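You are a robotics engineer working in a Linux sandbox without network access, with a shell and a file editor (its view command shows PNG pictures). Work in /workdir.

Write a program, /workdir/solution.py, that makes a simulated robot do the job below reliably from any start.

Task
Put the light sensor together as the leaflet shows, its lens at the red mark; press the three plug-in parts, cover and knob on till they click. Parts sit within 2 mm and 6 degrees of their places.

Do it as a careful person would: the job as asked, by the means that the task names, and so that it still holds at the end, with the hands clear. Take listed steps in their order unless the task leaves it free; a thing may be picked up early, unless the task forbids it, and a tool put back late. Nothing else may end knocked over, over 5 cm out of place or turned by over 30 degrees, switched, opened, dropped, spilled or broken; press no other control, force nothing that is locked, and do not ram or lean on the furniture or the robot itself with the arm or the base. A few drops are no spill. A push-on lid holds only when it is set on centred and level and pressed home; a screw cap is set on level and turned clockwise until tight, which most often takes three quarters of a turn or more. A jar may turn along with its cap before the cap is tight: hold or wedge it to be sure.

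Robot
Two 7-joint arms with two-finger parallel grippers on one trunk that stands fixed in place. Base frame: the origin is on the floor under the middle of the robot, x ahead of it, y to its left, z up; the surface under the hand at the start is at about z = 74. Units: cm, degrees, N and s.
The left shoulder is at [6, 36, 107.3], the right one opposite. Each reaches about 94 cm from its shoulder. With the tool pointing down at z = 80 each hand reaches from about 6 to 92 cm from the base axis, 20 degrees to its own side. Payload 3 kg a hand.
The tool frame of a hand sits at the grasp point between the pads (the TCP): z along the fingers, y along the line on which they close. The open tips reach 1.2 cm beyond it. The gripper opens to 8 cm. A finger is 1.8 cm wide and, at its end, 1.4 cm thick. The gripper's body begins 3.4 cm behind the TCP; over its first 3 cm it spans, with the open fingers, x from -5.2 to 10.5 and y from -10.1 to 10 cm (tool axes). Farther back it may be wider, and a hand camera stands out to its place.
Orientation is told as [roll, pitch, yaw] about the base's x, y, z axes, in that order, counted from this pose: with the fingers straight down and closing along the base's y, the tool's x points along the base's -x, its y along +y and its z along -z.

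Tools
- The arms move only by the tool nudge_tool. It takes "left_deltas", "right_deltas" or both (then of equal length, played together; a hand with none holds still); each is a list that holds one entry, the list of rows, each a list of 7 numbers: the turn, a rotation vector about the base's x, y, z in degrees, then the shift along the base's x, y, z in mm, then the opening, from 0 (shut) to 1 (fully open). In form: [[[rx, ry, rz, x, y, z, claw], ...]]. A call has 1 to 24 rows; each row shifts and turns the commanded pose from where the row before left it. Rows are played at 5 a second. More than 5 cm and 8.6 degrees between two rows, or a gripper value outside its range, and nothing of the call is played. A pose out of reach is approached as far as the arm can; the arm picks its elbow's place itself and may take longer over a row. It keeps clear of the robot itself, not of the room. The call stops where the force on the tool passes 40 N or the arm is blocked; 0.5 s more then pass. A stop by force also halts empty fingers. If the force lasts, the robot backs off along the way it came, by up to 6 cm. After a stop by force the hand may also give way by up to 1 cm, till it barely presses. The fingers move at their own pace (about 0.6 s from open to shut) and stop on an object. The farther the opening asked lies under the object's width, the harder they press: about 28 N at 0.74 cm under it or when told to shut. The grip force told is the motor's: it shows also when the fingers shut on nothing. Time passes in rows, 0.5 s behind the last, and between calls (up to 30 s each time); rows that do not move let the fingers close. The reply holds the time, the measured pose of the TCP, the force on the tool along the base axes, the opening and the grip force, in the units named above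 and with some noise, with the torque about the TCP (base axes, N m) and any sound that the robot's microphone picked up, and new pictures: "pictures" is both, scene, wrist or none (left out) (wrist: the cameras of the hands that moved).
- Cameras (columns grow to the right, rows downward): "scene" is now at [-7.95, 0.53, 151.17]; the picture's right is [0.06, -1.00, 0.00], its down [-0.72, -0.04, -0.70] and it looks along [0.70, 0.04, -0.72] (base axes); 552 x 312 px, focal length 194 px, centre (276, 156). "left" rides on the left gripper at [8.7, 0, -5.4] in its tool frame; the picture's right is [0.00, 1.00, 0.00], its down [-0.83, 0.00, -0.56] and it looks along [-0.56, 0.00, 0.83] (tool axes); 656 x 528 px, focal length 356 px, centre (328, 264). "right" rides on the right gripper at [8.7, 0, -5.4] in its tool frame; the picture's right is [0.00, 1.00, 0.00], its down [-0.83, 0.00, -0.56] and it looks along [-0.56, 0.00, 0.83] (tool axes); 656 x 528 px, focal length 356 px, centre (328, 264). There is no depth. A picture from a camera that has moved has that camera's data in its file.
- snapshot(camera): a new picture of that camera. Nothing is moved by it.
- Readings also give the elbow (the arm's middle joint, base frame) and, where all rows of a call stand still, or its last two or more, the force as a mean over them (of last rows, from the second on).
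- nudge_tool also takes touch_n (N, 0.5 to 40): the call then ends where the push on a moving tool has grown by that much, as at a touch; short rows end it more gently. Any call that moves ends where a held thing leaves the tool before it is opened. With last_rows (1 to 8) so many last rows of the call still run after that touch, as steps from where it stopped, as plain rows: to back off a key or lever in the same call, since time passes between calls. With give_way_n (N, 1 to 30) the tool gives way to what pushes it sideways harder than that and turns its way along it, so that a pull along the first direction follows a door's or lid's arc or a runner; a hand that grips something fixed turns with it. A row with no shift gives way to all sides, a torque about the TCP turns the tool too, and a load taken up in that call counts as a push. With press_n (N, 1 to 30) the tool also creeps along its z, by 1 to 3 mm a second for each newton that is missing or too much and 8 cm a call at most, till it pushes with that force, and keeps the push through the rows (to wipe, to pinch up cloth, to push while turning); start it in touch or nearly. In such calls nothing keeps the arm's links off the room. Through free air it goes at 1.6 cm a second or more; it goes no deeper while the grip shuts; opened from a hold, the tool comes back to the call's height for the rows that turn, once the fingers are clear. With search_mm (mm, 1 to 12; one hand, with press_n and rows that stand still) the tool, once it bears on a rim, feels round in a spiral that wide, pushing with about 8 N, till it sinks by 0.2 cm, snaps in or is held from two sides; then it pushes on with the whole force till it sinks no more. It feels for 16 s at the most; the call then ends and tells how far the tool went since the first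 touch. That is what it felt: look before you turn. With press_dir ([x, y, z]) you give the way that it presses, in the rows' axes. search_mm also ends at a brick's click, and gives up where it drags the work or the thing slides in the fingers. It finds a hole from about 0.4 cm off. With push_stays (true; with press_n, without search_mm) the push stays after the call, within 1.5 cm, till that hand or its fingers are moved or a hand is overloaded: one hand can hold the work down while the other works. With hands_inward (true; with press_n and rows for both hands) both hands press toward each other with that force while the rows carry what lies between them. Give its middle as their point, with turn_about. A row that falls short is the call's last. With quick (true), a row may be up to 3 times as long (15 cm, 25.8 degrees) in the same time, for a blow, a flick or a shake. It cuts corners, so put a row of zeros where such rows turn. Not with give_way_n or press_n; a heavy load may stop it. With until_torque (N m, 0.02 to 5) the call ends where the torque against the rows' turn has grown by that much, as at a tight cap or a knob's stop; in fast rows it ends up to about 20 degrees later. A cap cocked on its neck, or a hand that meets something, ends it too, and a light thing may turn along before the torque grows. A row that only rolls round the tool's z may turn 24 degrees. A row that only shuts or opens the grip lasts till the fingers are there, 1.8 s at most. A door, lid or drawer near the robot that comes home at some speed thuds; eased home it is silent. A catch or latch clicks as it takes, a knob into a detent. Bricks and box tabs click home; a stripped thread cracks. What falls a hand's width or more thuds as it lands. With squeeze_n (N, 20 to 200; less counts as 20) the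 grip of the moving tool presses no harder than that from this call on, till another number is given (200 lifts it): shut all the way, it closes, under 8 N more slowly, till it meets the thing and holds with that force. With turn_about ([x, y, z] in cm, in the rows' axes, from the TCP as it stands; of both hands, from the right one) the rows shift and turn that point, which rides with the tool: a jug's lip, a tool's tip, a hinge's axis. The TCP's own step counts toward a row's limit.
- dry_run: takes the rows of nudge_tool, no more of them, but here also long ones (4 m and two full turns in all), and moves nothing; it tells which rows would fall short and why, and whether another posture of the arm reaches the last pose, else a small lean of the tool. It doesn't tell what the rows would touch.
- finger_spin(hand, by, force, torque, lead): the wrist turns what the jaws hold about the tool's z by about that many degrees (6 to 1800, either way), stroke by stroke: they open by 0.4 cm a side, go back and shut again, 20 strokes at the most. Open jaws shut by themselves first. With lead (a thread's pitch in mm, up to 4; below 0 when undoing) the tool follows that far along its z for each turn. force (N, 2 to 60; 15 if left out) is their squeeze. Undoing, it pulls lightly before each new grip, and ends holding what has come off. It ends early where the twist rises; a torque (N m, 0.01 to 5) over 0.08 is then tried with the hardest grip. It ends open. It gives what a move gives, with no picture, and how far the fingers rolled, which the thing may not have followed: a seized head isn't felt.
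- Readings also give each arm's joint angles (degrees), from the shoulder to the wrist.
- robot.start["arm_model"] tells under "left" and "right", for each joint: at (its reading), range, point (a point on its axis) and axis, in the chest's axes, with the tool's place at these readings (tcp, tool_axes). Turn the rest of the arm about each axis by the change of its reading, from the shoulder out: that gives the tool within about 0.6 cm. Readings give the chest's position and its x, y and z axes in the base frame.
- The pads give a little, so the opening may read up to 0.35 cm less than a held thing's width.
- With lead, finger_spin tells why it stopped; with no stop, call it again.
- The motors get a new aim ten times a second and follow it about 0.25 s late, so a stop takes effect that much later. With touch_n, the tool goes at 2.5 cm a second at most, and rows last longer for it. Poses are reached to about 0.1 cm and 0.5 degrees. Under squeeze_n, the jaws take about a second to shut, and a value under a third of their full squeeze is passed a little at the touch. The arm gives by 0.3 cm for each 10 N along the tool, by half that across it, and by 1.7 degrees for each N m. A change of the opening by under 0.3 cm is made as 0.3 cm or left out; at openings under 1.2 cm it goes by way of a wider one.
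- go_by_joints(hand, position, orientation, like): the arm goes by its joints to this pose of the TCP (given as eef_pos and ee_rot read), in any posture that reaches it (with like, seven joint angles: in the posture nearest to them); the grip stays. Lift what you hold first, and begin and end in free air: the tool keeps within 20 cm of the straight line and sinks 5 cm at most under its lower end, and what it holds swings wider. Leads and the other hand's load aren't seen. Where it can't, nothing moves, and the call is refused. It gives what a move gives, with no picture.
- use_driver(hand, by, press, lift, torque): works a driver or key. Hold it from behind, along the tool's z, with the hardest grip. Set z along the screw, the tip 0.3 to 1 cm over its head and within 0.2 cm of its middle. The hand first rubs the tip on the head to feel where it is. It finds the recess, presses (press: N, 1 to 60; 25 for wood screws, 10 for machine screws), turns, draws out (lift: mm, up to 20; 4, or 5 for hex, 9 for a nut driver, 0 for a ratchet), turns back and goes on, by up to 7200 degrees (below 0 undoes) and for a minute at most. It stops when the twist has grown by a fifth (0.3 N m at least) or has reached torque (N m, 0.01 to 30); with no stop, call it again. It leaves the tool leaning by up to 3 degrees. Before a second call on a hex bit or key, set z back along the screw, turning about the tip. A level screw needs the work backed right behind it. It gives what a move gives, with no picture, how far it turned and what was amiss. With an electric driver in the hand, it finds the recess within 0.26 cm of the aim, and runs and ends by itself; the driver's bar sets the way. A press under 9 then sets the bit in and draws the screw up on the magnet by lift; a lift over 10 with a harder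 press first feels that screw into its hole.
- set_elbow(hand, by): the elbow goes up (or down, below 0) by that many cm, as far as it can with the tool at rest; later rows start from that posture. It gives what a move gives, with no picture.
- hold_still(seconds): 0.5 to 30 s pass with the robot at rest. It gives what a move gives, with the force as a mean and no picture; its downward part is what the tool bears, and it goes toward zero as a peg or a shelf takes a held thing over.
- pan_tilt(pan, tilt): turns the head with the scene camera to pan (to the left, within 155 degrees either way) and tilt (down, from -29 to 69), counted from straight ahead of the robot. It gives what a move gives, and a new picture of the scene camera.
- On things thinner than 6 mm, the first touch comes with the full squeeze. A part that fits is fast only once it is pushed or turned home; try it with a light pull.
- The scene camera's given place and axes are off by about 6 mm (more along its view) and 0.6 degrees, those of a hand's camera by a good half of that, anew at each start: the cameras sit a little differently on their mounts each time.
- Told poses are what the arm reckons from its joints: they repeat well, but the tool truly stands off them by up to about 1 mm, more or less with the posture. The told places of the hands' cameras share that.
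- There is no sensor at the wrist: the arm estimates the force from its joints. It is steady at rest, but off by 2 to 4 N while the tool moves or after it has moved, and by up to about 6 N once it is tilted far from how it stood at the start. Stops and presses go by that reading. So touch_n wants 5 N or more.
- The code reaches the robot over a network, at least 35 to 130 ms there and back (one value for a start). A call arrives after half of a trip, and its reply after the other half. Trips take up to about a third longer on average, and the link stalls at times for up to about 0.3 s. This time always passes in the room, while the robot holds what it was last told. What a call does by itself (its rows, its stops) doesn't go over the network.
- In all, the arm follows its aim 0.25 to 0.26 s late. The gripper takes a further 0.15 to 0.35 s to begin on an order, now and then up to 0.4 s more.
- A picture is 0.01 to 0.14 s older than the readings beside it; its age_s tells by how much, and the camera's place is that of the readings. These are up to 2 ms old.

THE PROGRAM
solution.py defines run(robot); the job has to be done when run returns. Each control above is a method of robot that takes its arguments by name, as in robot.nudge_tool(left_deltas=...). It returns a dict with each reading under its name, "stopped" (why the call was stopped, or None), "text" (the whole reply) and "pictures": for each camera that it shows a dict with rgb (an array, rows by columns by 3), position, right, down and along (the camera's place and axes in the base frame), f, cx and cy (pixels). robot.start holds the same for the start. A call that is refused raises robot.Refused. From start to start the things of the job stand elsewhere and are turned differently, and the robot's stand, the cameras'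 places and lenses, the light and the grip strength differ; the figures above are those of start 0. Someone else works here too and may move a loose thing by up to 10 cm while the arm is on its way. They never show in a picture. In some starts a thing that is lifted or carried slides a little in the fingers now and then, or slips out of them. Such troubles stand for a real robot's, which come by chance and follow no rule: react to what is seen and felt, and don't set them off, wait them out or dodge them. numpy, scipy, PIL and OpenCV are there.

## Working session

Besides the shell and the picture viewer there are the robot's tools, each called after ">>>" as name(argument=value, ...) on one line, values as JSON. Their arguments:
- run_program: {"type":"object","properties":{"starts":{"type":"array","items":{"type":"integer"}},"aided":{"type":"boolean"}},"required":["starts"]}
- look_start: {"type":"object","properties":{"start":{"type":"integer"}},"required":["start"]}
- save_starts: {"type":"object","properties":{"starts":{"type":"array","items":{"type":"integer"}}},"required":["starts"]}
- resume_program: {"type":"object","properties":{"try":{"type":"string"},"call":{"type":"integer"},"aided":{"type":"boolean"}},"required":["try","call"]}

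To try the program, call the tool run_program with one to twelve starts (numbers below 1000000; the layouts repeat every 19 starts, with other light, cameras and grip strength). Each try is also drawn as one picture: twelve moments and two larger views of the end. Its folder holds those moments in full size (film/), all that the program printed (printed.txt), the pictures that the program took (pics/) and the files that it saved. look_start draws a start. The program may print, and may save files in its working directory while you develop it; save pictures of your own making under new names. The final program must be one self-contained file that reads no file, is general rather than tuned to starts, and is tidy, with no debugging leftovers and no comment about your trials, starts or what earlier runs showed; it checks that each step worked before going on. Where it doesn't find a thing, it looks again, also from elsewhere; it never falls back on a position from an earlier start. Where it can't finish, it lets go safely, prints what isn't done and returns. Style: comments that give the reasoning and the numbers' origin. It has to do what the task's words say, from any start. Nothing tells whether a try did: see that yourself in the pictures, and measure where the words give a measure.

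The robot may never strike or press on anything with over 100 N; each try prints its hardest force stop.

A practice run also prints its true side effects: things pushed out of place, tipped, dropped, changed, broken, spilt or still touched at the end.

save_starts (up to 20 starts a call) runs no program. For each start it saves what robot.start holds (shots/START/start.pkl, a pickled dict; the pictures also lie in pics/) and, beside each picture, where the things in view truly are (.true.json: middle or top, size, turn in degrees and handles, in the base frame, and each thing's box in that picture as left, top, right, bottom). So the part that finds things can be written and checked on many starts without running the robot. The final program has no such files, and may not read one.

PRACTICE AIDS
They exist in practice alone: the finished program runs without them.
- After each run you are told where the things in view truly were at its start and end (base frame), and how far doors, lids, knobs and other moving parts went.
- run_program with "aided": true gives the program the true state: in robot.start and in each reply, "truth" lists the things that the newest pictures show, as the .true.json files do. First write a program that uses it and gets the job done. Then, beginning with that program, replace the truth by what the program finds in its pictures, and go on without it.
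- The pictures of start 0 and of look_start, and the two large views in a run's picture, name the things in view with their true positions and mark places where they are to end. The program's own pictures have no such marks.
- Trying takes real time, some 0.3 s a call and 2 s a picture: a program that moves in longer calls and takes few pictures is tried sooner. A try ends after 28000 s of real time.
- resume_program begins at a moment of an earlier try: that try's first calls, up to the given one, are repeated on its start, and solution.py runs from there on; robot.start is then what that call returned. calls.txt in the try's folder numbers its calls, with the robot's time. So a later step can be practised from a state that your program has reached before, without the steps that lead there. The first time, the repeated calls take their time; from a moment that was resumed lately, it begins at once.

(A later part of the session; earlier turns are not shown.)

View /workdir/dev/o.png

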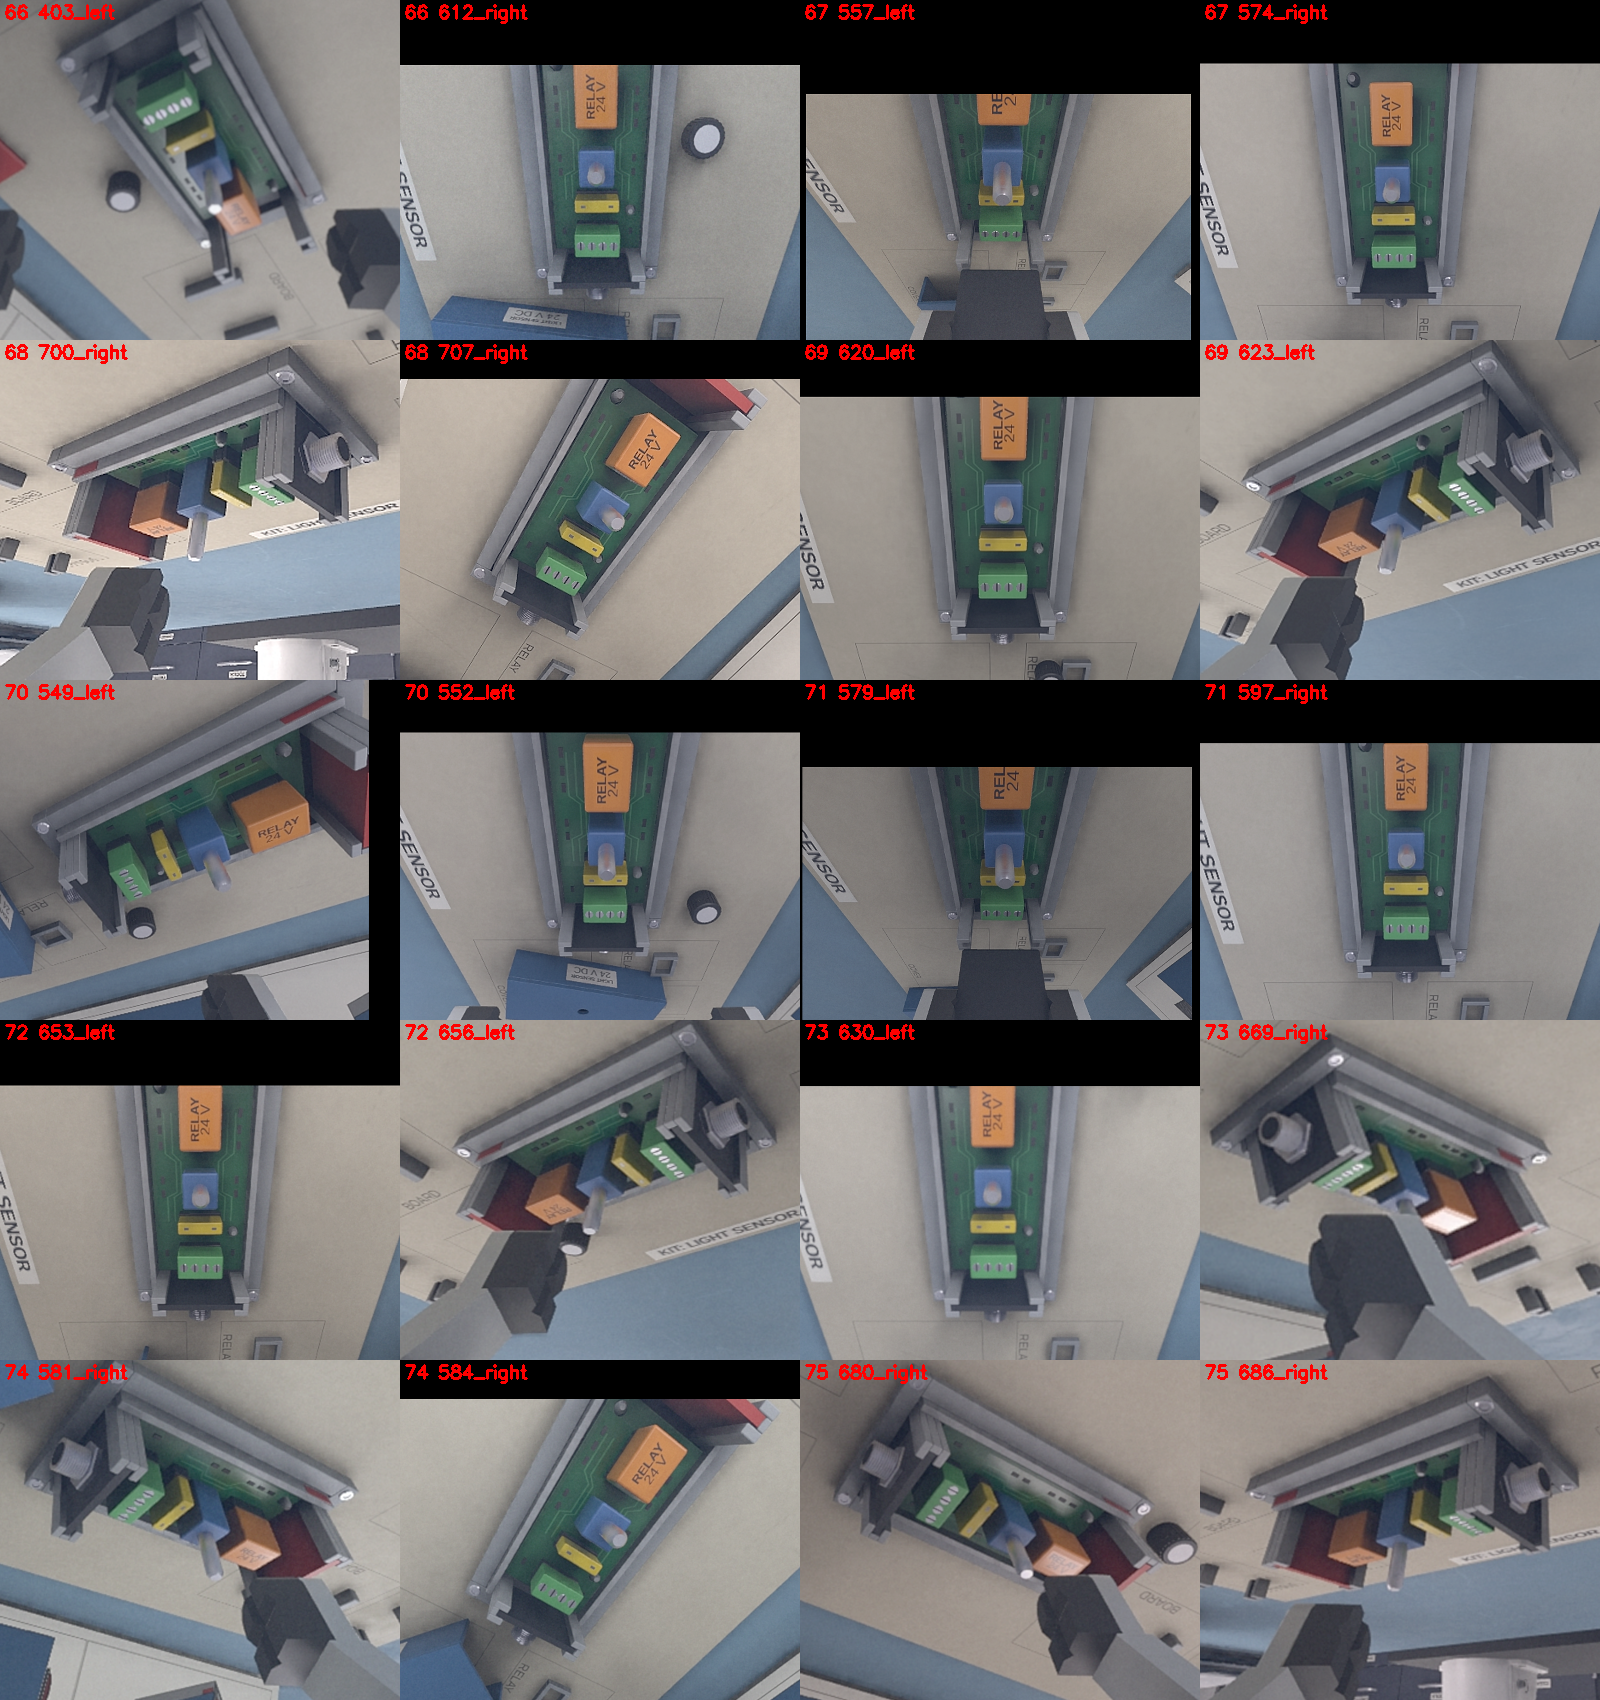

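```bash
cd /workdir; ls runs/020_start71/pics/*.png | sed 's/.*\///' | awk -F_ '$1>640' | tr '\n' ' '; echo; sed -n '600,729p' runs/020_start71/calls.txt | awk '{printf "%s:%s:%s ", $1,$2,substr($4,1,3)} END{print ""}'; cat src/60_hands.py
```

```text
651_right.png 655_right.png 658_right.png 665_left.png 668_left.png 671_left.png 674_left.png 682_right.png 685_right.png 688_right.png 691_right.png 698_left.png 701_left.png 704_left.png 708_left.png 723_left.png 726_left.png 730_left.png 734_left.png 747_left.png 750_left.png 758_left.png 776_left.png 779_left.png 783_left.png 
600:1011.0:dry 601:1015.2:nud 602:1016.2:nud 603:1016.6:dry 604:1020.7:nud 605:1021.7:nud 606:1022.5:dry 607:1028.1:nud 608:1029.9:nud 609:1031.8:go_ 610:1032.0:dry 611:1036.6:nud 612:1037.6:nud 613:1037.8:dry 614:1041.2:nud 615:1042.2:nud 616:1042.4:dry 617:1046.0:nud 618:1047.0:nud 619:1047.2:dry 620:1051.0:nud 621:1052.0:nud 622:1052.2:dry 623:1057.6:nud 624:1059.0:nud 625:1060.1:go_ 626:1060.3:dry 627:1064.3:nud 628:1065.3:nud 629:1065.5:dry 630:1068.8:nud 631:1069.8:nud 632:1070.0:dry 633:1073.6:nud 634:1074.6:nud 635:1074.8:dry 636:1078.6:nud 637:1079.6:nud 638:1083.8:dry 639:1089.2:nud 640:1090.5:nud 641:1091.6:go_ 642:1092.0:dry 643:1096.3:nud 644:1097.3:nud 645:1097.7:dry 646:1102.5:nud 647:1103.4:nud 648:1103.8:dry 649:1108.6:nud 650:1109.6:nud 651:1116.8:dry 652:1121.2:nud 653:1122.1:nud 654:1124.2:nud 655:1125.5:nud 656:1126.3:nud 657:1127.0:nud 658:1127.8:nud 659:1128.6:nud 660:1129.4:nud 661:1130.1:nud 662:1132.9:nud 663:1134.0:nud 664:1135.3:nud 665:1136.9:nud 666:1137.3:dry 667:1141.5:nud 668:1142.4:nud 669:1142.8:dry 670:1146.6:nud 671:1147.6:nud 672:1148.1:dry 673:1153.5:nud 674:1154.2:nud 675:1155.2:nud 676:1161.6:dry 677:1167.4:nud 678:1169.0:nud 679:1170.0:nud 680:1172.2:nud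 681:1173.6:nud 682:1174.4:nud 683:1175.1:nud 684:1175.9:nud 685:1176.7:nud 686:1177.5:nud 687:1178.2:nud 688:1181.0:nud 689:1182.8:nud 690:1184.2:nud 691:1185.2:nud 692:1185.8:dry 693:1187.8:nud 694:1188.8:nud 695:1190.9:nud 696:1191.7:nud 697:1192.4:nud 698:1193.2:nud 699:1194.0:nud 700:1194.8:nud 701:1195.5:nud 702:1196.5:nud 703:1197.7:nud 704:1198.5:nud 705:1200.1:nud 706:1201.6:nud 707:1202.4:nud 708:1203.1:nud 709:1203.9:nud 710:1206.9:nud 711:1207.9:nud 712:1208.8:nud 713:1209.8:nud 714:1210.8:nud 715:1212.0:nud 716:1214.3:nud 717:1215.9:nud 718:1216.4:dry 719:1221.2:nud 720:1222.2:nud 721:1222.7:dry 722:1226.4:nud 723:1227.4:nud 724:1227.9:dry 725:1233.2:nud 726:1234.0:nud 727:1235.0:nud 728:1235.8:dry 729:1240.4:nud 


# --------------------------------------------------------------------------
# Moving about and looking
# --------------------------------------------------------------------------

CLEARANCE = 1.2  # cm kept between a travelling hand, or its load, and all below it
LOOK_DISTANCE = 7.0  # a hand's camera looks straight at what lies this far beyond the TCP


class Hands:
    """Moves the hands by true poses. One hand works over the kit at a time; the other waits aside."""

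    def __init__(self, rig, kit):
        self.rig, self.kit = rig, kit
        self.planner = Planner(kit, {hand: Arm(rig.robot.start, hand) for hand in HANDS})

    def tool(self, hand):
        return self.kit.errors[hand] @ self.rig.tool(hand)

    def told(self, hand, tool):
        return inverse(self.kit.errors[hand]) @ tool

    def look(self, hand):
        return self.kit.see(self.rig.picture(hand), hand)

    def line(self, hand, tool, step=ROW_SHIFT, **options):
        self.rig.move(hand, [self.told(hand, tool)], step, **options)

    def exactly(self, hand, tool, step=1.0):
        """For the last stretch before a thing, so it also heeds a touch."""
        self.line(hand, tool, step, touch_n=2 * TOUCH)
        self.rig.settle(hand, self.told(hand, tool))

    def load(self, hand):
        """Points that ride with the tool; with the grasp unknown, all round it as far as the part could reach."""
        held = self.kit.held
        if not held or held.hand != hand:
            return None
        shape = SHAPES[held.name]
        return 2 * shape.radius * SIDES if held.grasp["vague"] else apply(inverse(held.grasp["tool"]), shape.corners)

    def lifts(self, tools, opening=FULL_OPENING, load=None):
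        """How far the hand has to rise from each pose to be clear of what is known."""
        return Room(self.kit, self.kit.obstacles()).hand_lift(tools, opening, load) + CLEARANCE

    def path(self, hand, start, goal, yaw):
        """Poses from start to goal: straight up, across just above everything, straight down.

        The tool turns by `yaw` about the vertical and the short way for the rest; the path bends
        away from the leaflet where that keeps it lower."""
        rest = difference(pose(axes=turn(Z, yaw)) @ start, goal)[0]
        shift, spin = goal[:3, 3] - start[:3, 3], abs(yaw) + np.linalg.norm(rest)
        room, paths = Room(self.kit, self.kit.obstacles() + [(STRAYS, self.kit.tray)]), []
        opening = max(self.rig.opening(hand), self.rig.asked[hand])
        for bulge in (0, 7, 14):
            count = int(max((np.linalg.norm(shift) + 2 * bulge) / ROW_SHIFT, spin / ROW_TURN)) + 3
            tools = np.array([pose(start[:3, 3] + t * shift - bulge * np.sin(np.pi * t) * X,
                                   turn(rest, t) @ turn(Z, t * yaw) @ start[:3, :3]) for t in np.linspace(0, 1, count)])
            lifts = room.hand_lift(tools, opening, self.load(hand)) + CLEARANCE
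            lifts = np.minimum(np.maximum.accumulate(lifts), np.maximum.accumulate(lifts[::-1])[::-1]).clip(0)
            tools[:, 2, 3] += lifts
            paths.append((lifts.max() + 0.25 * bulge, [self.told(hand, tool) for tool in (*tools, goal)]))
        return min(paths, key=lambda path: path[0])[1]

    def ends_in(self, hand, joints, path):
        """The posture that a path leads to; None if a joint runs out or the arm grazes something on the way."""
        passed = self.planner.arms[hand].trace(joints, path)
        least = min(-1, self.planner.clearance(hand, joints)[0] - 0.2)  # from a tight spot it may only get no worse
        if (passed is not None and self.planner.arms[hand].room(passed[-1]).min() > 0.7 * SPARE
                and self.planner.clearance(hand, passed).min() > least):
            return passed[-1]

    def take_path(self, hand, path):
        possible = self.ends_in(hand, self.rig.joints(hand), path) is not None and self.rig.in_reach(hand, path)
        if possible:
            self.rig.move(hand, path)
        return possible

    def get_away(self, hand, shifts):
        """Takes the first of some straight moves that the arm has room for; tells whether there was one.

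        A leaning tool needs less room if it rights itself on the way, and a higher elbow gives more."""
        for attempt in range(3):
            if attempt:
                self.rig.raise_elbow(hand)
            start = self.rig.tool(hand)
            upright = Rotation.align_vectors([-Z], [start[:3, 2]])[0].as_rotvec(degrees=True)
            for share, shift in itertools.product((0, 0.4), shifts):
                goal = pose(start[:3, 3] + shift + 10 * share * Z, turn(upright, share) @ start[:3, :3])
                if self.take_path(hand, between(start, goal)):
                    return True
        return False

    def travel(self, hand, goal):
        """Straight there if the arm can; else by way of its resting place, where it takes up a fitting posture."""
        arm, now = self.planner.arms[hand], self.rig.joints(hand)
        (joints,), (cost,) = self.planner.postures(hand, [goal], now)
        if np.isfinite(cost):
            if self.take_path(hand, self.path(hand, self.tool(hand), goal, arm.swing(now, joints))):
                return
            for back in self.ways_to_rest(hand, goal, joints):
                if (posture := self.ends_in(hand, joints, back)) is not None:
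                    self.park(hand, posture)
                    if self.take_path(hand, back[-2::-1] + [self.told(hand, goal)]):
                        return
        raise OutOfReach(f"the {hand} arm can't reach there")

    def rest_pose(self, hand):
        """Out of the other hand's way, above the things beside the kit, and a forearm's breadth from the wall."""
        return pose(np.array([62, self.kit.tray[1, 3], self.kit.table + 22]) + 48 * side_of(hand), DOWN)

    def rests(self, hand):
        return np.linalg.norm((self.tool(hand) - self.rest_pose(hand))[:3, 3]) < 3

    def ways_to_rest(self, hand, tool, joints):
        """Paths to the resting place that end with the fingers down, some with part of the turn left undone."""
        rest = self.rest_pose(hand)
        yaw = self.planner.arms[hand].swing(joints, self.planner.postures(hand, [rest])[0][0])
        for undone in (0, 50, -50, 100, -100):
            yield self.path(hand, tool, rest @ pose(axes=turn(Z, undone)), yaw - undone)

    def park(self, hand, posture=None):
        """Goes to the resting place and there, far from everything, by the joints into an easy or a given posture."""
        if not self.rests(hand):
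            paths = self.ways_to_rest(hand, self.tool(hand), self.rig.joints(hand))
            if not any(self.take_path(hand, path) for path in paths):
                # Going by the joints, the tool may sink 5 cm and swing its palm, 10 cm each way.
                lift = 17 * Z - 6 * X
                if not self.get_away(hand, [lift, lift - 8 * side_of(hand), lift + 8 * side_of(hand)]):
                    self.rig.follow(hand, [shifted(self.rig.tool(hand), lift)])
        if posture is None:
            posture = self.planner.postures(hand, [self.rest_pose(hand)])[0][0]
        if np.abs(posture - self.rig.joints(hand)).max() > 10:
            self.rig.repose(hand, self.planner.arms[hand].forward(posture)[0][0], posture)

    def take_turn(self, hand):
        self.park(other_hand(hand))

    def survey(self):
        """Pictures of each half of the kit from four sides. With the hands turning about the
        vertical they also show how the cameras sit."""
        views = []
        for hand in HANDS:
            self.take_turn(hand)
            self.rig.asked[hand] = FULL_OPENING
            target = self.kit.tray[:3, 3] + 3 * X + 12 * side_of(hand)
            outward = unit((target - self.planner.arms[hand].points[0]) * (1, 1, 0))
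            for yaw in np.array([70, 0, -80, -170]) * side_of(hand)[1]:
                # A far target is reached with the fingers leaning outward.
                axes = [turn(np.cross(outward, Z), lean) @ turn(Z, yaw) @ DOWN for lean in (0, 10, 20, 30)]
                tools = np.array([pose(target - a @ apply(CAMERA, 25 * Z), a) for a in axes])
                tools[:, 2, 3] += self.lifts(tools).clip(0)
                costs = self.planner.postures(hand, tools)[1] + 0.3 * np.arange(4)
                with contextlib.suppress(OutOfReach):
                    self.travel(hand, tools[costs.argmin()])
                    views.append(View(self.rig.picture(hand), hand, self.kit.mounts[hand]))
        return views

    def viewpoints(self, hand, shape, place, count):
        """Tool poses from which the camera sees most of a body, from directions well apart."""
        middle, distance = apply(place, shape.middle), LOOK_DISTANCE + max(0, shape.radius - 3)
        tools = backed(np.array([pose(middle, turn(Z, yaw) @ turn(Y, lean) @ DOWN)
                                 for yaw in range(0, 360, 30) for lean in (-25, -10, 5, 20)]), distance)
        lifts = self.lifts(tools).clip(0)
        tools[:, 2, 3] += lifts
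        joints, costs = self.planner.postures(hand, tools, self.rig.joints(hand))
        costs = 0.15 * costs + 0.08 * lifts + np.where(lifts > 7, np.inf, 0)
        points, normals, areas, _ = shape.surface(shape.radius / 4)
        points, normals = apply(place, points + 0.02 * normals), normals @ place[:3, :3].T
        eyes = (tools @ CAMERA)[:, :3, 3]
        shows = np.array([(unit(eye - points) * normals).sum(1).clip(0) ** 0.5 * areas for eye in eyes])
        for body, where in self.kit.bodies()[1:]:
            local = apply(inverse(where), points)
            shows *= [~body.hides(local, eye) for eye in apply(inverse(where), eyes)]
        shows /= shows.sum(1).max() + 1e-9
        sights, fresh, chosen = unit(eyes - middle), np.ones(len(points)), []
        for _ in range(count):
            apart = np.min([np.linalg.norm(sights - sights[k], axis=1) for k in chosen] + [np.ones(len(tools))], 0)
            worth = (shows @ fresh + 0.3) * apart - costs - np.where(apart < 0.3, np.inf, 0)
            if np.isfinite(worth.max()):
                chosen.append(worth.argmax())
                fresh = fresh * np.where(shows[chosen[-1]] > 0, 0.6, 1)
        # They are visited in one sweep of the wrist, from its nearer end.
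        rolls = joints[:, 6] - self.rig.joints(hand)[6]
        chosen.sort(key=rolls.__getitem__)
        if chosen and abs(rolls[chosen[-1]]) < abs(rolls[chosen[0]]):
            chosen.reverse()
        return tools[chosen]

    def close_ups(self, shape, place, count):
        """By the hand that is over the kit already, unless the body lies well on the other one's side."""
        hand = max(HANDS, key=lambda hand: place[:3, 3] @ side_of(hand) + 12 * (not self.rests(hand)))
        self.take_turn(hand)
        self.rig.asked[hand], views = FULL_OPENING, []
        for tool in self.viewpoints(hand, shape, place, count):
            with contextlib.suppress(OutOfReach):
                self.travel(hand, tool)
                views.append(self.look(hand))
        if not views:
            raise Trouble("no close view is within reach")
        if self.kit.has_shifted(views):
            self.kit.calibrated = False
            raise Trouble("the kit board has been moved")
        return views
```

```bash
cd /workdir; cat > dev/p.py <<'E'
# p.py RUN n n n : the program's own pictures side by side
import sys, glob, cv2, numpy as np
ims=[]
for n in sys.argv[2:]:
    f=glob.glob(f'/workdir/runs/{sys.argv[1]}/pics/{int(n):03d}_*.png')[0]; im=cv2.resize(cv2.imread(f),(525,422),interpolation=cv2.INTER_AREA)
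    im=(255*(im/255)**.8).astype(np.uint8); cv2.putText(im,f.split('/')[-1][:-4],(5,20),0,.7,(0,0,255),2); ims.append(im)
while len(ims)%3 and len(ims)>3: ims.append(ims[0]*0)
cv2.imwrite('/workdir/dev/o.png',np.vstack([np.hstack(ims[i:i+3]) for i in range(0,len(ims),3)]))
E
python dev/p.py 020_start71 658 698 704 708 723 726 730 734 747
```

```text
(no output)
```

View /workdir/dev/o.png

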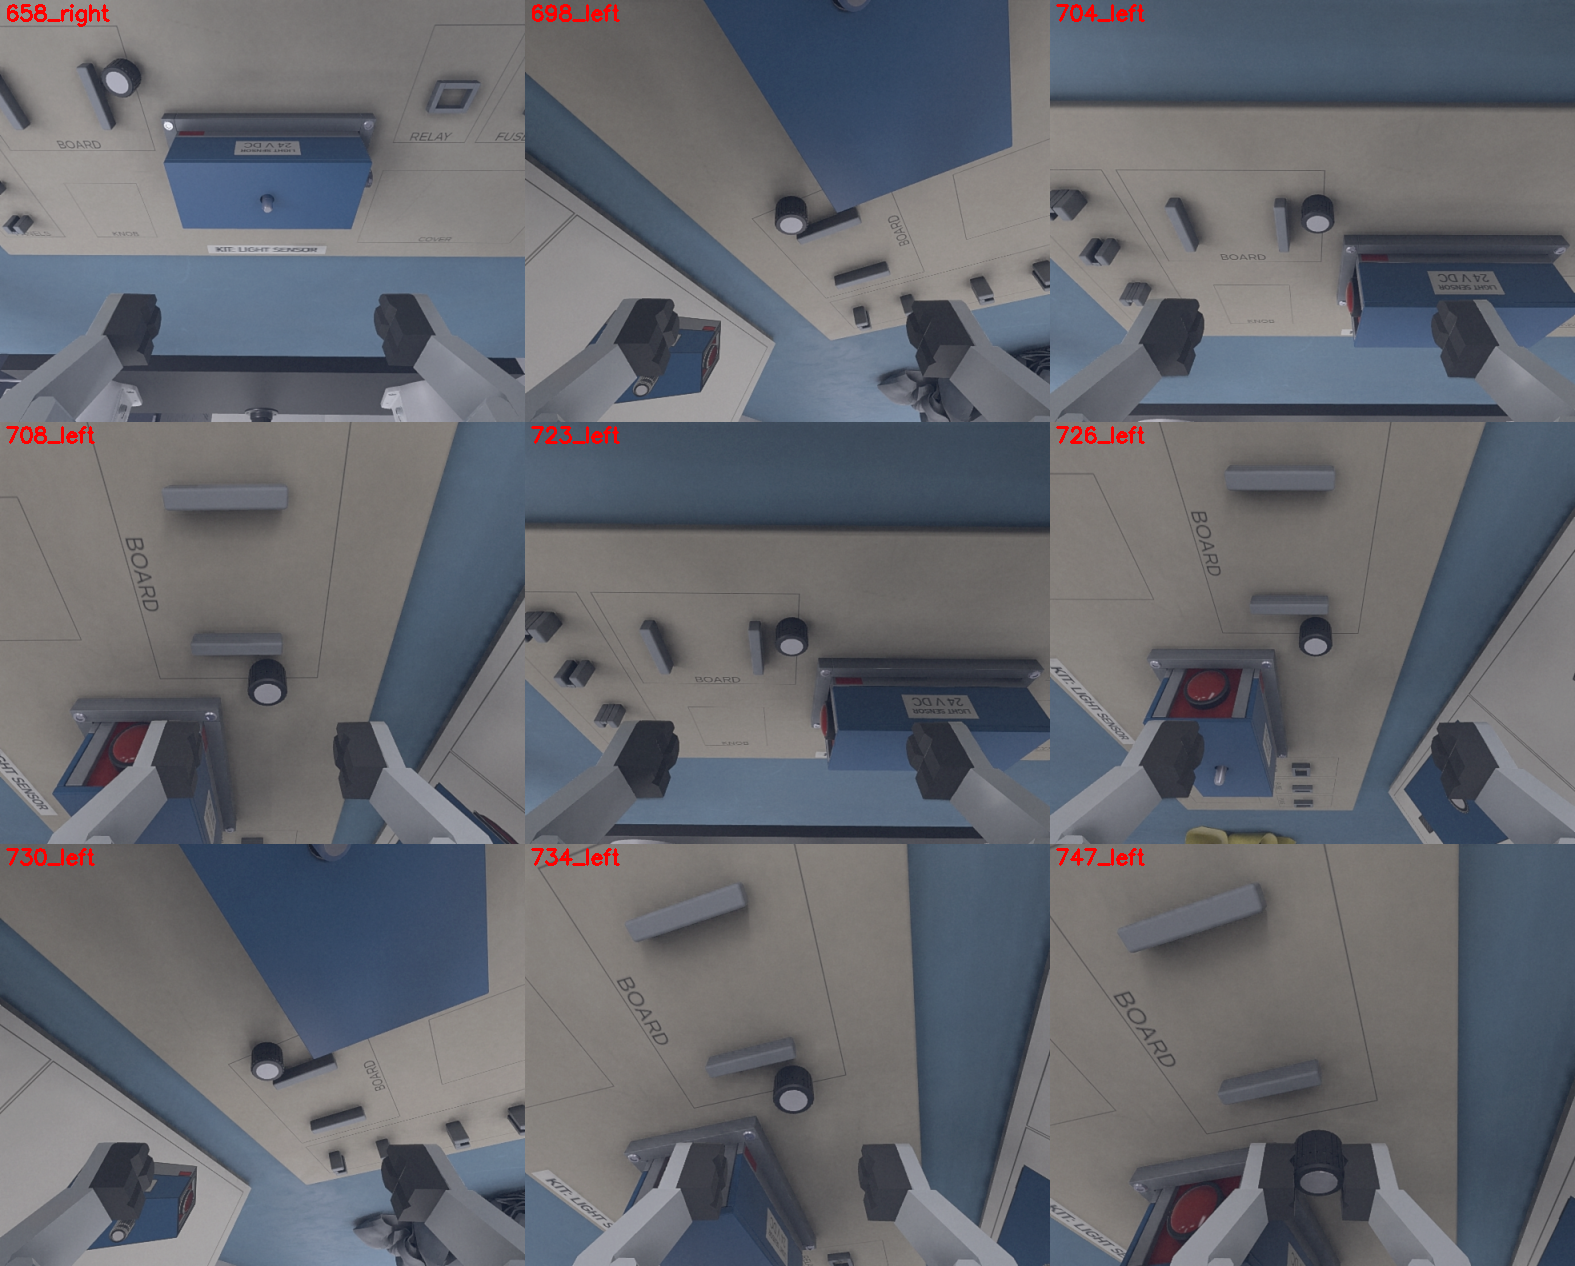

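```bash
cd /workdir; for f in runs/018_start*/log.txt runs/019_start*/log.txt; do echo -n "$f: "; for p in lens socket; do grep "refit $p panel True" $f | tail -1 | sed 's/.*\] \(t[0-9]*\) (err.*\] \(t[0-9]*\)).*/\1\/\2/' | cut -c1-30 | tr '\n' ' '; done; echo; done; grep -h "panel" runs/01[5-9]*/log.txt | grep -o "\] t1[0-9][0-9])" | sort | uniq -c; cat src/42_relief.py src/44_grasps.py
```

```text
runs/018_start48/log.txt: t1/t1 t0/t0 
runs/018_start49/log.txt: t0/t0 t0/t0 
runs/018_start50/log.txt: t1/t1 t2/t1 
runs/018_start51/log.txt: t1/t1 t0/t0 
runs/018_start52/log.txt: t0/t1 t0/t1 
runs/018_start53/log.txt: t0/t0 t1/t1 
runs/018_start54/log.txt: t0/t0 t1/t1 
runs/018_start55/log.txt: t1/t1 t0/t0 
runs/018_start56/log.txt: t0/t0 t1/t1 
runs/018_start60/log.txt: t0/t0 t0/t0 
runs/019_start57/log.txt: t0/t1 t0/t1 
runs/019_start58/log.txt: t0/t1 t1/t1 
runs/019_start59/log.txt: t0/t1 t0/t0 
runs/019_start61/log.txt: t0/t1 t0/t0 
runs/019_start62/log.txt: t1/t1 t1/t0 
runs/019_start63/log.txt: t0/t1 t1/t1 
runs/019_start64/log.txt: t0/t1 t1/t1 
runs/019_start65/log.txt: t0/t0 t0/t1 
      2 ] t136)
      3 ] t141)
      3 ] t170)


# --------------------------------------------------------------------------
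# Room for the hands. They always come from above, so a map of heights will do.
# --------------------------------------------------------------------------

class Relief:
    """How high the bodies stand over a square of the table, `half` cm each way from `middle`."""

    def __init__(self, bodies, table, middle, half, cell):
        self.corner, self.cell, self.count = np.array(middle[:2]) - half, cell, int(2 * half / cell)
        self.heights, self.maps = np.full((self.count, self.count), table, np.float32), {}
        for shape, place in bodies:
            for solid in shape.solids:
                for face, normal in zip(solid.faces, solid.planes[:, :3] @ place[:3, :3].T):
                    if normal[2] > 0.01:
                        self._draw_face(apply(place, face), normal)

    def _draw_face(self, rim, normal):
        cells = (rim[:, :2] - self.corner) / self.cell
        (i0, j0), (i1, j1) = np.clip([cells.min(0), cells.max(0) + 2], 0, self.count).astype(int)
        if i1 > i0 and j1 > j0:
            mask = np.zeros((i1 - i0, j1 - j0), np.uint8)
            cv2.fillConvexPoly(mask, np.rint((cells - (i0, j0))[:, ::-1] * 16).astype(np.int32), 1, shift=4)
            i, j = np.ogrid[i0:i1, j0:j1]
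            along = normal[0] * (i - cells[0, 0]) + normal[1] * (j - cells[0, 1])
            heights = np.minimum(rim[0, 2] - along * self.cell / normal[2], rim[:, 2].max())
            self.heights[i0:i1, j0:j1] = np.maximum(self.heights[i0:i1, j0:j1], heights * mask)

    def under(self, points, margin=0.0):
        """The greatest height within `margin` of each point."""
        if margin not in self.maps:
            size = 2 * int(round(margin / self.cell)) + 1
            self.maps[margin] = cv2.dilate(self.heights, cv2.getStructuringElement(cv2.MORPH_ELLIPSE, (size, size)))
        i, j = (np.clip(((points[..., k] - np.float32(self.corner[k])) / self.cell + 0.5).astype(np.int32),
                        0, self.count - 1) for k in (0, 1))
        return self.maps[margin].take(i * self.count + j)

    def lift(self, points, margin):
        """How far each set of points has to rise to be clear (below 0: how far it may sink)."""
        return (self.under(points, margin) - points[..., 2]).max(-1)


def skin(shape, spacing):
    """Points all over a shape, its corners first."""
    return np.vstack([shape.corners, shape.edge_points, shape.surface(spacing)[0]]).astype(np.float32)


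def carried(poses, points):
    """The same points, or a set of its own, for each of many poses."""
    poses = poses.astype(np.float32)
    return points @ poses[:, :3, :3].transpose(0, 2, 1) + poses[:, None, :3, 3]


# The room that a finger passes through on its way in along the tool's z, with y counted from the pad's face.
PAD_THICKNESS = 1.45
SWEEP = Shape([box(PAD_HALF, (0, PAD_THICKNESS), (PAD_BACK, TIP), "dark"),
               Solid([(s * half, y, z)
                      for z, half, outer in ((PAD_BACK, 0.93, 1.55), (-1.7, 1.0, 2.25), (-3.4, 1.05, 2.6))
                      for s in SIGNS for y in (0, outer)], "grey")], 0.25)
SWEEP_SKIN, PALM_SKIN = skin(SWEEP, 0.45), skin(Shape(PALM.solids, 1.5), 2.2)


def finger_points(widths, gaps, points=SWEEP_SKIN):
    """For each width, points of the room that both fingers need to open from it by the gap on each side."""
    points = np.tile(points, (len(widths), 1, 1))
    points[..., 1] += np.c_[widths] / 2 + np.reshape(gaps, (-1, 1)) * np.minimum(points[..., 1] / PAD_THICKNESS, 1)
    return np.hstack([points, points * np.float32([1, -1, 1])])


def finger_distance(points, widths, gaps):
    """How far the nearest of each set of points (in the tool's axes) lies from that room."""
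    folded = points.copy()
    folded[..., 1] = np.abs(points[..., 1]) - np.c_[widths] / 2
    folded[..., 1] -= np.clip(folded[..., 1] - PAD_THICKNESS / 2, 0, np.reshape(gaps, (-1, 1)))
    folded = folded.reshape(-1, 3).T
    distances = [(planes[:, :3] @ folded + planes[:, 3:]).max(0)
                 for planes in np.split(SWEEP.planes, SWEEP.first_plane[1:])]
    return np.minimum(*distances).reshape(points.shape[:2]).min(1)


# --------------------------------------------------------------------------
# Grasps. A clamp is a pair of opposite faces; a grasp is a pose of the tool
# on it, in the part's own axes.
# --------------------------------------------------------------------------

def flats(middle, half, closings):
    """The clamps of a box: their axes (y across the two faces) and their half sizes along these."""
    turns = [tool_axes(Z if name != "z" else X, np.eye(3)["xyz".index(name)]) for name in closings]
    return [(pose(middle, axes), np.abs(axes.T) @ half) for axes in turns]


def rounds(middle, axis, radius, half_length, step):
    """The clamps of a cylinder. Its line of touch counts as 0.6 cm wide, so that it lies well on the pad."""
    return [(pose(middle, turn(axis, angle) @ tool_axes(axis, X)), np.array([0.3, radius, half_length]))
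            for angle in range(0, 180, step)]


def plug_in_clamps(name):
    body, foot = (solid.corners.max(0) for solid in SHAPES[name].solids[:2])
    return (flats((0, 0, (body[2] + foot[2]) / 2), body - Z * (body[2] + foot[2]) / 2, "xy")
            + flats((0, 0, 0.36), foot - Z * 0.36, "xy")
            + flats((0, 0, body[2] / 2), (*foot[:2] - 0.05, body[2] / 2), "z"))


PLATE_CLAMPS = flats((0, 0, 1.77), (1.94, 0.15, 1.69), "xy") + flats((0, 0, 1.73), (1.9, 0.12, 1.73), "z")
CLAMPS = {
    "board": flats((0, 0, 1.26), (0.7, 0.7, 1.1), "xy") + flats((0, 0, 0.08), (2.2, 4.3, 0.08), "x"),
    **{name: plug_in_clamps(name) for name in SOCKETS},
    "lens panel": PLATE_CLAMPS + rounds(BOSS + 0.43 * Y, Y, 1.12, 0.28, 15),
    "socket panel": (PLATE_CLAMPS + rounds(BOSS - 0.95 * Y, Y, 0.61, 0.5, 30)
                     + flats(BOSS - 0.65 * Y, (0.4, 0.8, 0.4), "y")),
    "cover": (flats((0, 0, 1.335), (2.6, 5.5, 1.335), "x")
              + [flats((s * 2.3, 0, 1.335), (0.3, 5.5, 1.335), "z")[0] for s in SIGNS]),
    "knob": rounds((0, 0, 0.6), Z, 0.81, 0.6, 15) + flats((0, 0, 0.655), (0.55, 0.55, 0.655), "z"),
}
# `way` numbers the tool's orientations; `gap` is how far each finger opens beyond the width;
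# `twin` says which of TWINS the part is seated as; `short` how far the hand has to stop short of its aim;
# `vague` that the part may sit anyhow between the fingers.
GRASP = np.dtype([("tool", float, (4, 4)), ("clamp", float, (4, 4)), ("half", float, 3), ("width", float), ("way", int),
                  ("gap", float), ("twin", int), ("short", float), ("vague", bool), ("cost", float)])
# The part of a pad that is trusted to hold, in cells of 0.1 cm.
PAD = np.array([(x, 0, z) for x in np.arange(-0.75, 0.8, 0.1)
                for z in np.arange(TIP - 0.1, PAD_BACK + 0.08, -0.1)], np.float32)


def backed(tools, distances):
    """Tool poses drawn back along their own z."""
    tools = tools.copy()
    tools[..., :3, 3] -= tools[..., :3, 2] * np.asarray(distances)[..., None]
    return tools


def grip_cost(name, grasps):
    """Low for a wide patch of pad on the faces, near the part's middle; infinite for too small a patch."""
    local = carried(np.linalg.inv(grasps["clamp"]) @ grasps["tool"], PAD)[..., ::2]
    cover = np.clip((grasps["half"][:, None, ::2] - np.abs(local)) / 0.1 + 0.5, 0, 1).prod(-1)
    area = cover.sum(1) * 0.01 + 1e-6
    patch = carried(grasps["tool"], (cover @ PAD * 0.01 / area[:, None])[:, None].astype(np.float32))[:, 0]
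    lever = np.linalg.norm(patch - SHAPES[name].middle, axis=1)
    return np.where(area > 0.1, 0.2 / area + 0.02 * lever ** 2, np.inf), patch


def grasps_on(name, clamps):
    """Each clamp from every side, 15 degrees apart, at several depths and offsets, where the part leaves room."""
    shape, found = SHAPES[name], []
    points = np.vstack([shape.corners, shape.surface(max(0.2, shape.radius / 14))[0]]).astype(np.float32)
    for way, ((clamp, half), angle) in enumerate(itertools.product(clamps, range(0, 360, 15))):
        axes = turn(Y, angle)
        wide, _, deep = np.abs(axes.T) @ half
        places = [(aside, 0, depth - deep - TIP) for aside in np.linspace(-1, 1, 17) * (wide + 0.55)
                  for depth in (0.45, 0.55, 0.65, 0.8, 1.0, 1.3, 1.65) if depth < 2 * deep + 0.5]
        grasps = np.zeros(len(places), GRASP)
        grasps["tool"] = clamp @ pose(axes=axes)
        grasps["tool"][:, :3, 3] += np.array(places) @ grasps["tool"][0, :3, :3].T
        grasps["clamp"], grasps["half"], grasps["width"], grasps["way"] = clamp, half, 2 * half[1], 2 * way
        local = apply(inverse(clamp @ pose(axes=axes)), points)
        beside = local[np.abs(local[:, 1]) > half[1] + 0.04]
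        x, z = (beside[:, k] - np.array(places)[:, k:k + 1] for k in (0, 2))
        free = ~((np.abs(x) < PAD_HALF + 0.08) & (z < TIP + 0.1)).any(1)
        found.append(grasps[free & (local[:, 2].min() - np.array(places)[:, 2] > -3.1)])
    grasps = np.concatenate(found)
    grasps["cost"] = grip_cost(name, grasps)[0]
    return grasps[np.isfinite(grasps["cost"])]


@functools.cache
def all_grasps(name):
    return grasps_on(name, CLAMPS[name])


def pinches(name, place):
    """Grasps across the middle of a lying part at any angle to its faces; it turns as the fingers close."""
    clamps = []
    for yaw in range(0, 180, 10):
        axes = turn(Z, yaw)
        corners = apply(place, SHAPES[name].corners) @ axes
        low, high = corners.min(0), corners.max(0)
        if high[1] - low[1] < 7:
            clamps.append((inverse(place) @ pose(axes @ (low + high) / 2, axes), np.r_[0.8, (high - low)[1:] / 2]))
    grasps = grasps_on(name, clamps)
    grasps["way"], grasps["vague"] = grasps["way"] + 2 * 24 * len(CLAMPS[name]), True
    return grasps[np.abs((np.linalg.inv(grasps["clamp"]) @ grasps["tool"] @ (0, 0, TIP / 2, 1))[:, 0]) < 0.45]


def either_way_round(grasps):
    """The fingers fit the same with the camera on the other side."""
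    other = grasps.copy()
    other["tool"], other["way"] = other["tool"] @ pose(axes=turn(Z, 180)), other["way"] + 1
    return np.concatenate([grasps, other])


def cheapest(grasps, count):
    """The best so many for each way of the tool, best first."""
    grasps = grasps[np.isfinite(grasps["cost"])]
    grasps = grasps[np.argsort(grasps["cost"], kind="stable")]
    order = np.argsort(grasps["way"], kind="stable")
    ways = grasps["way"][order]
    return grasps[np.sort(order[np.arange(len(ways)) - np.searchsorted(ways, ways) < count])]
```

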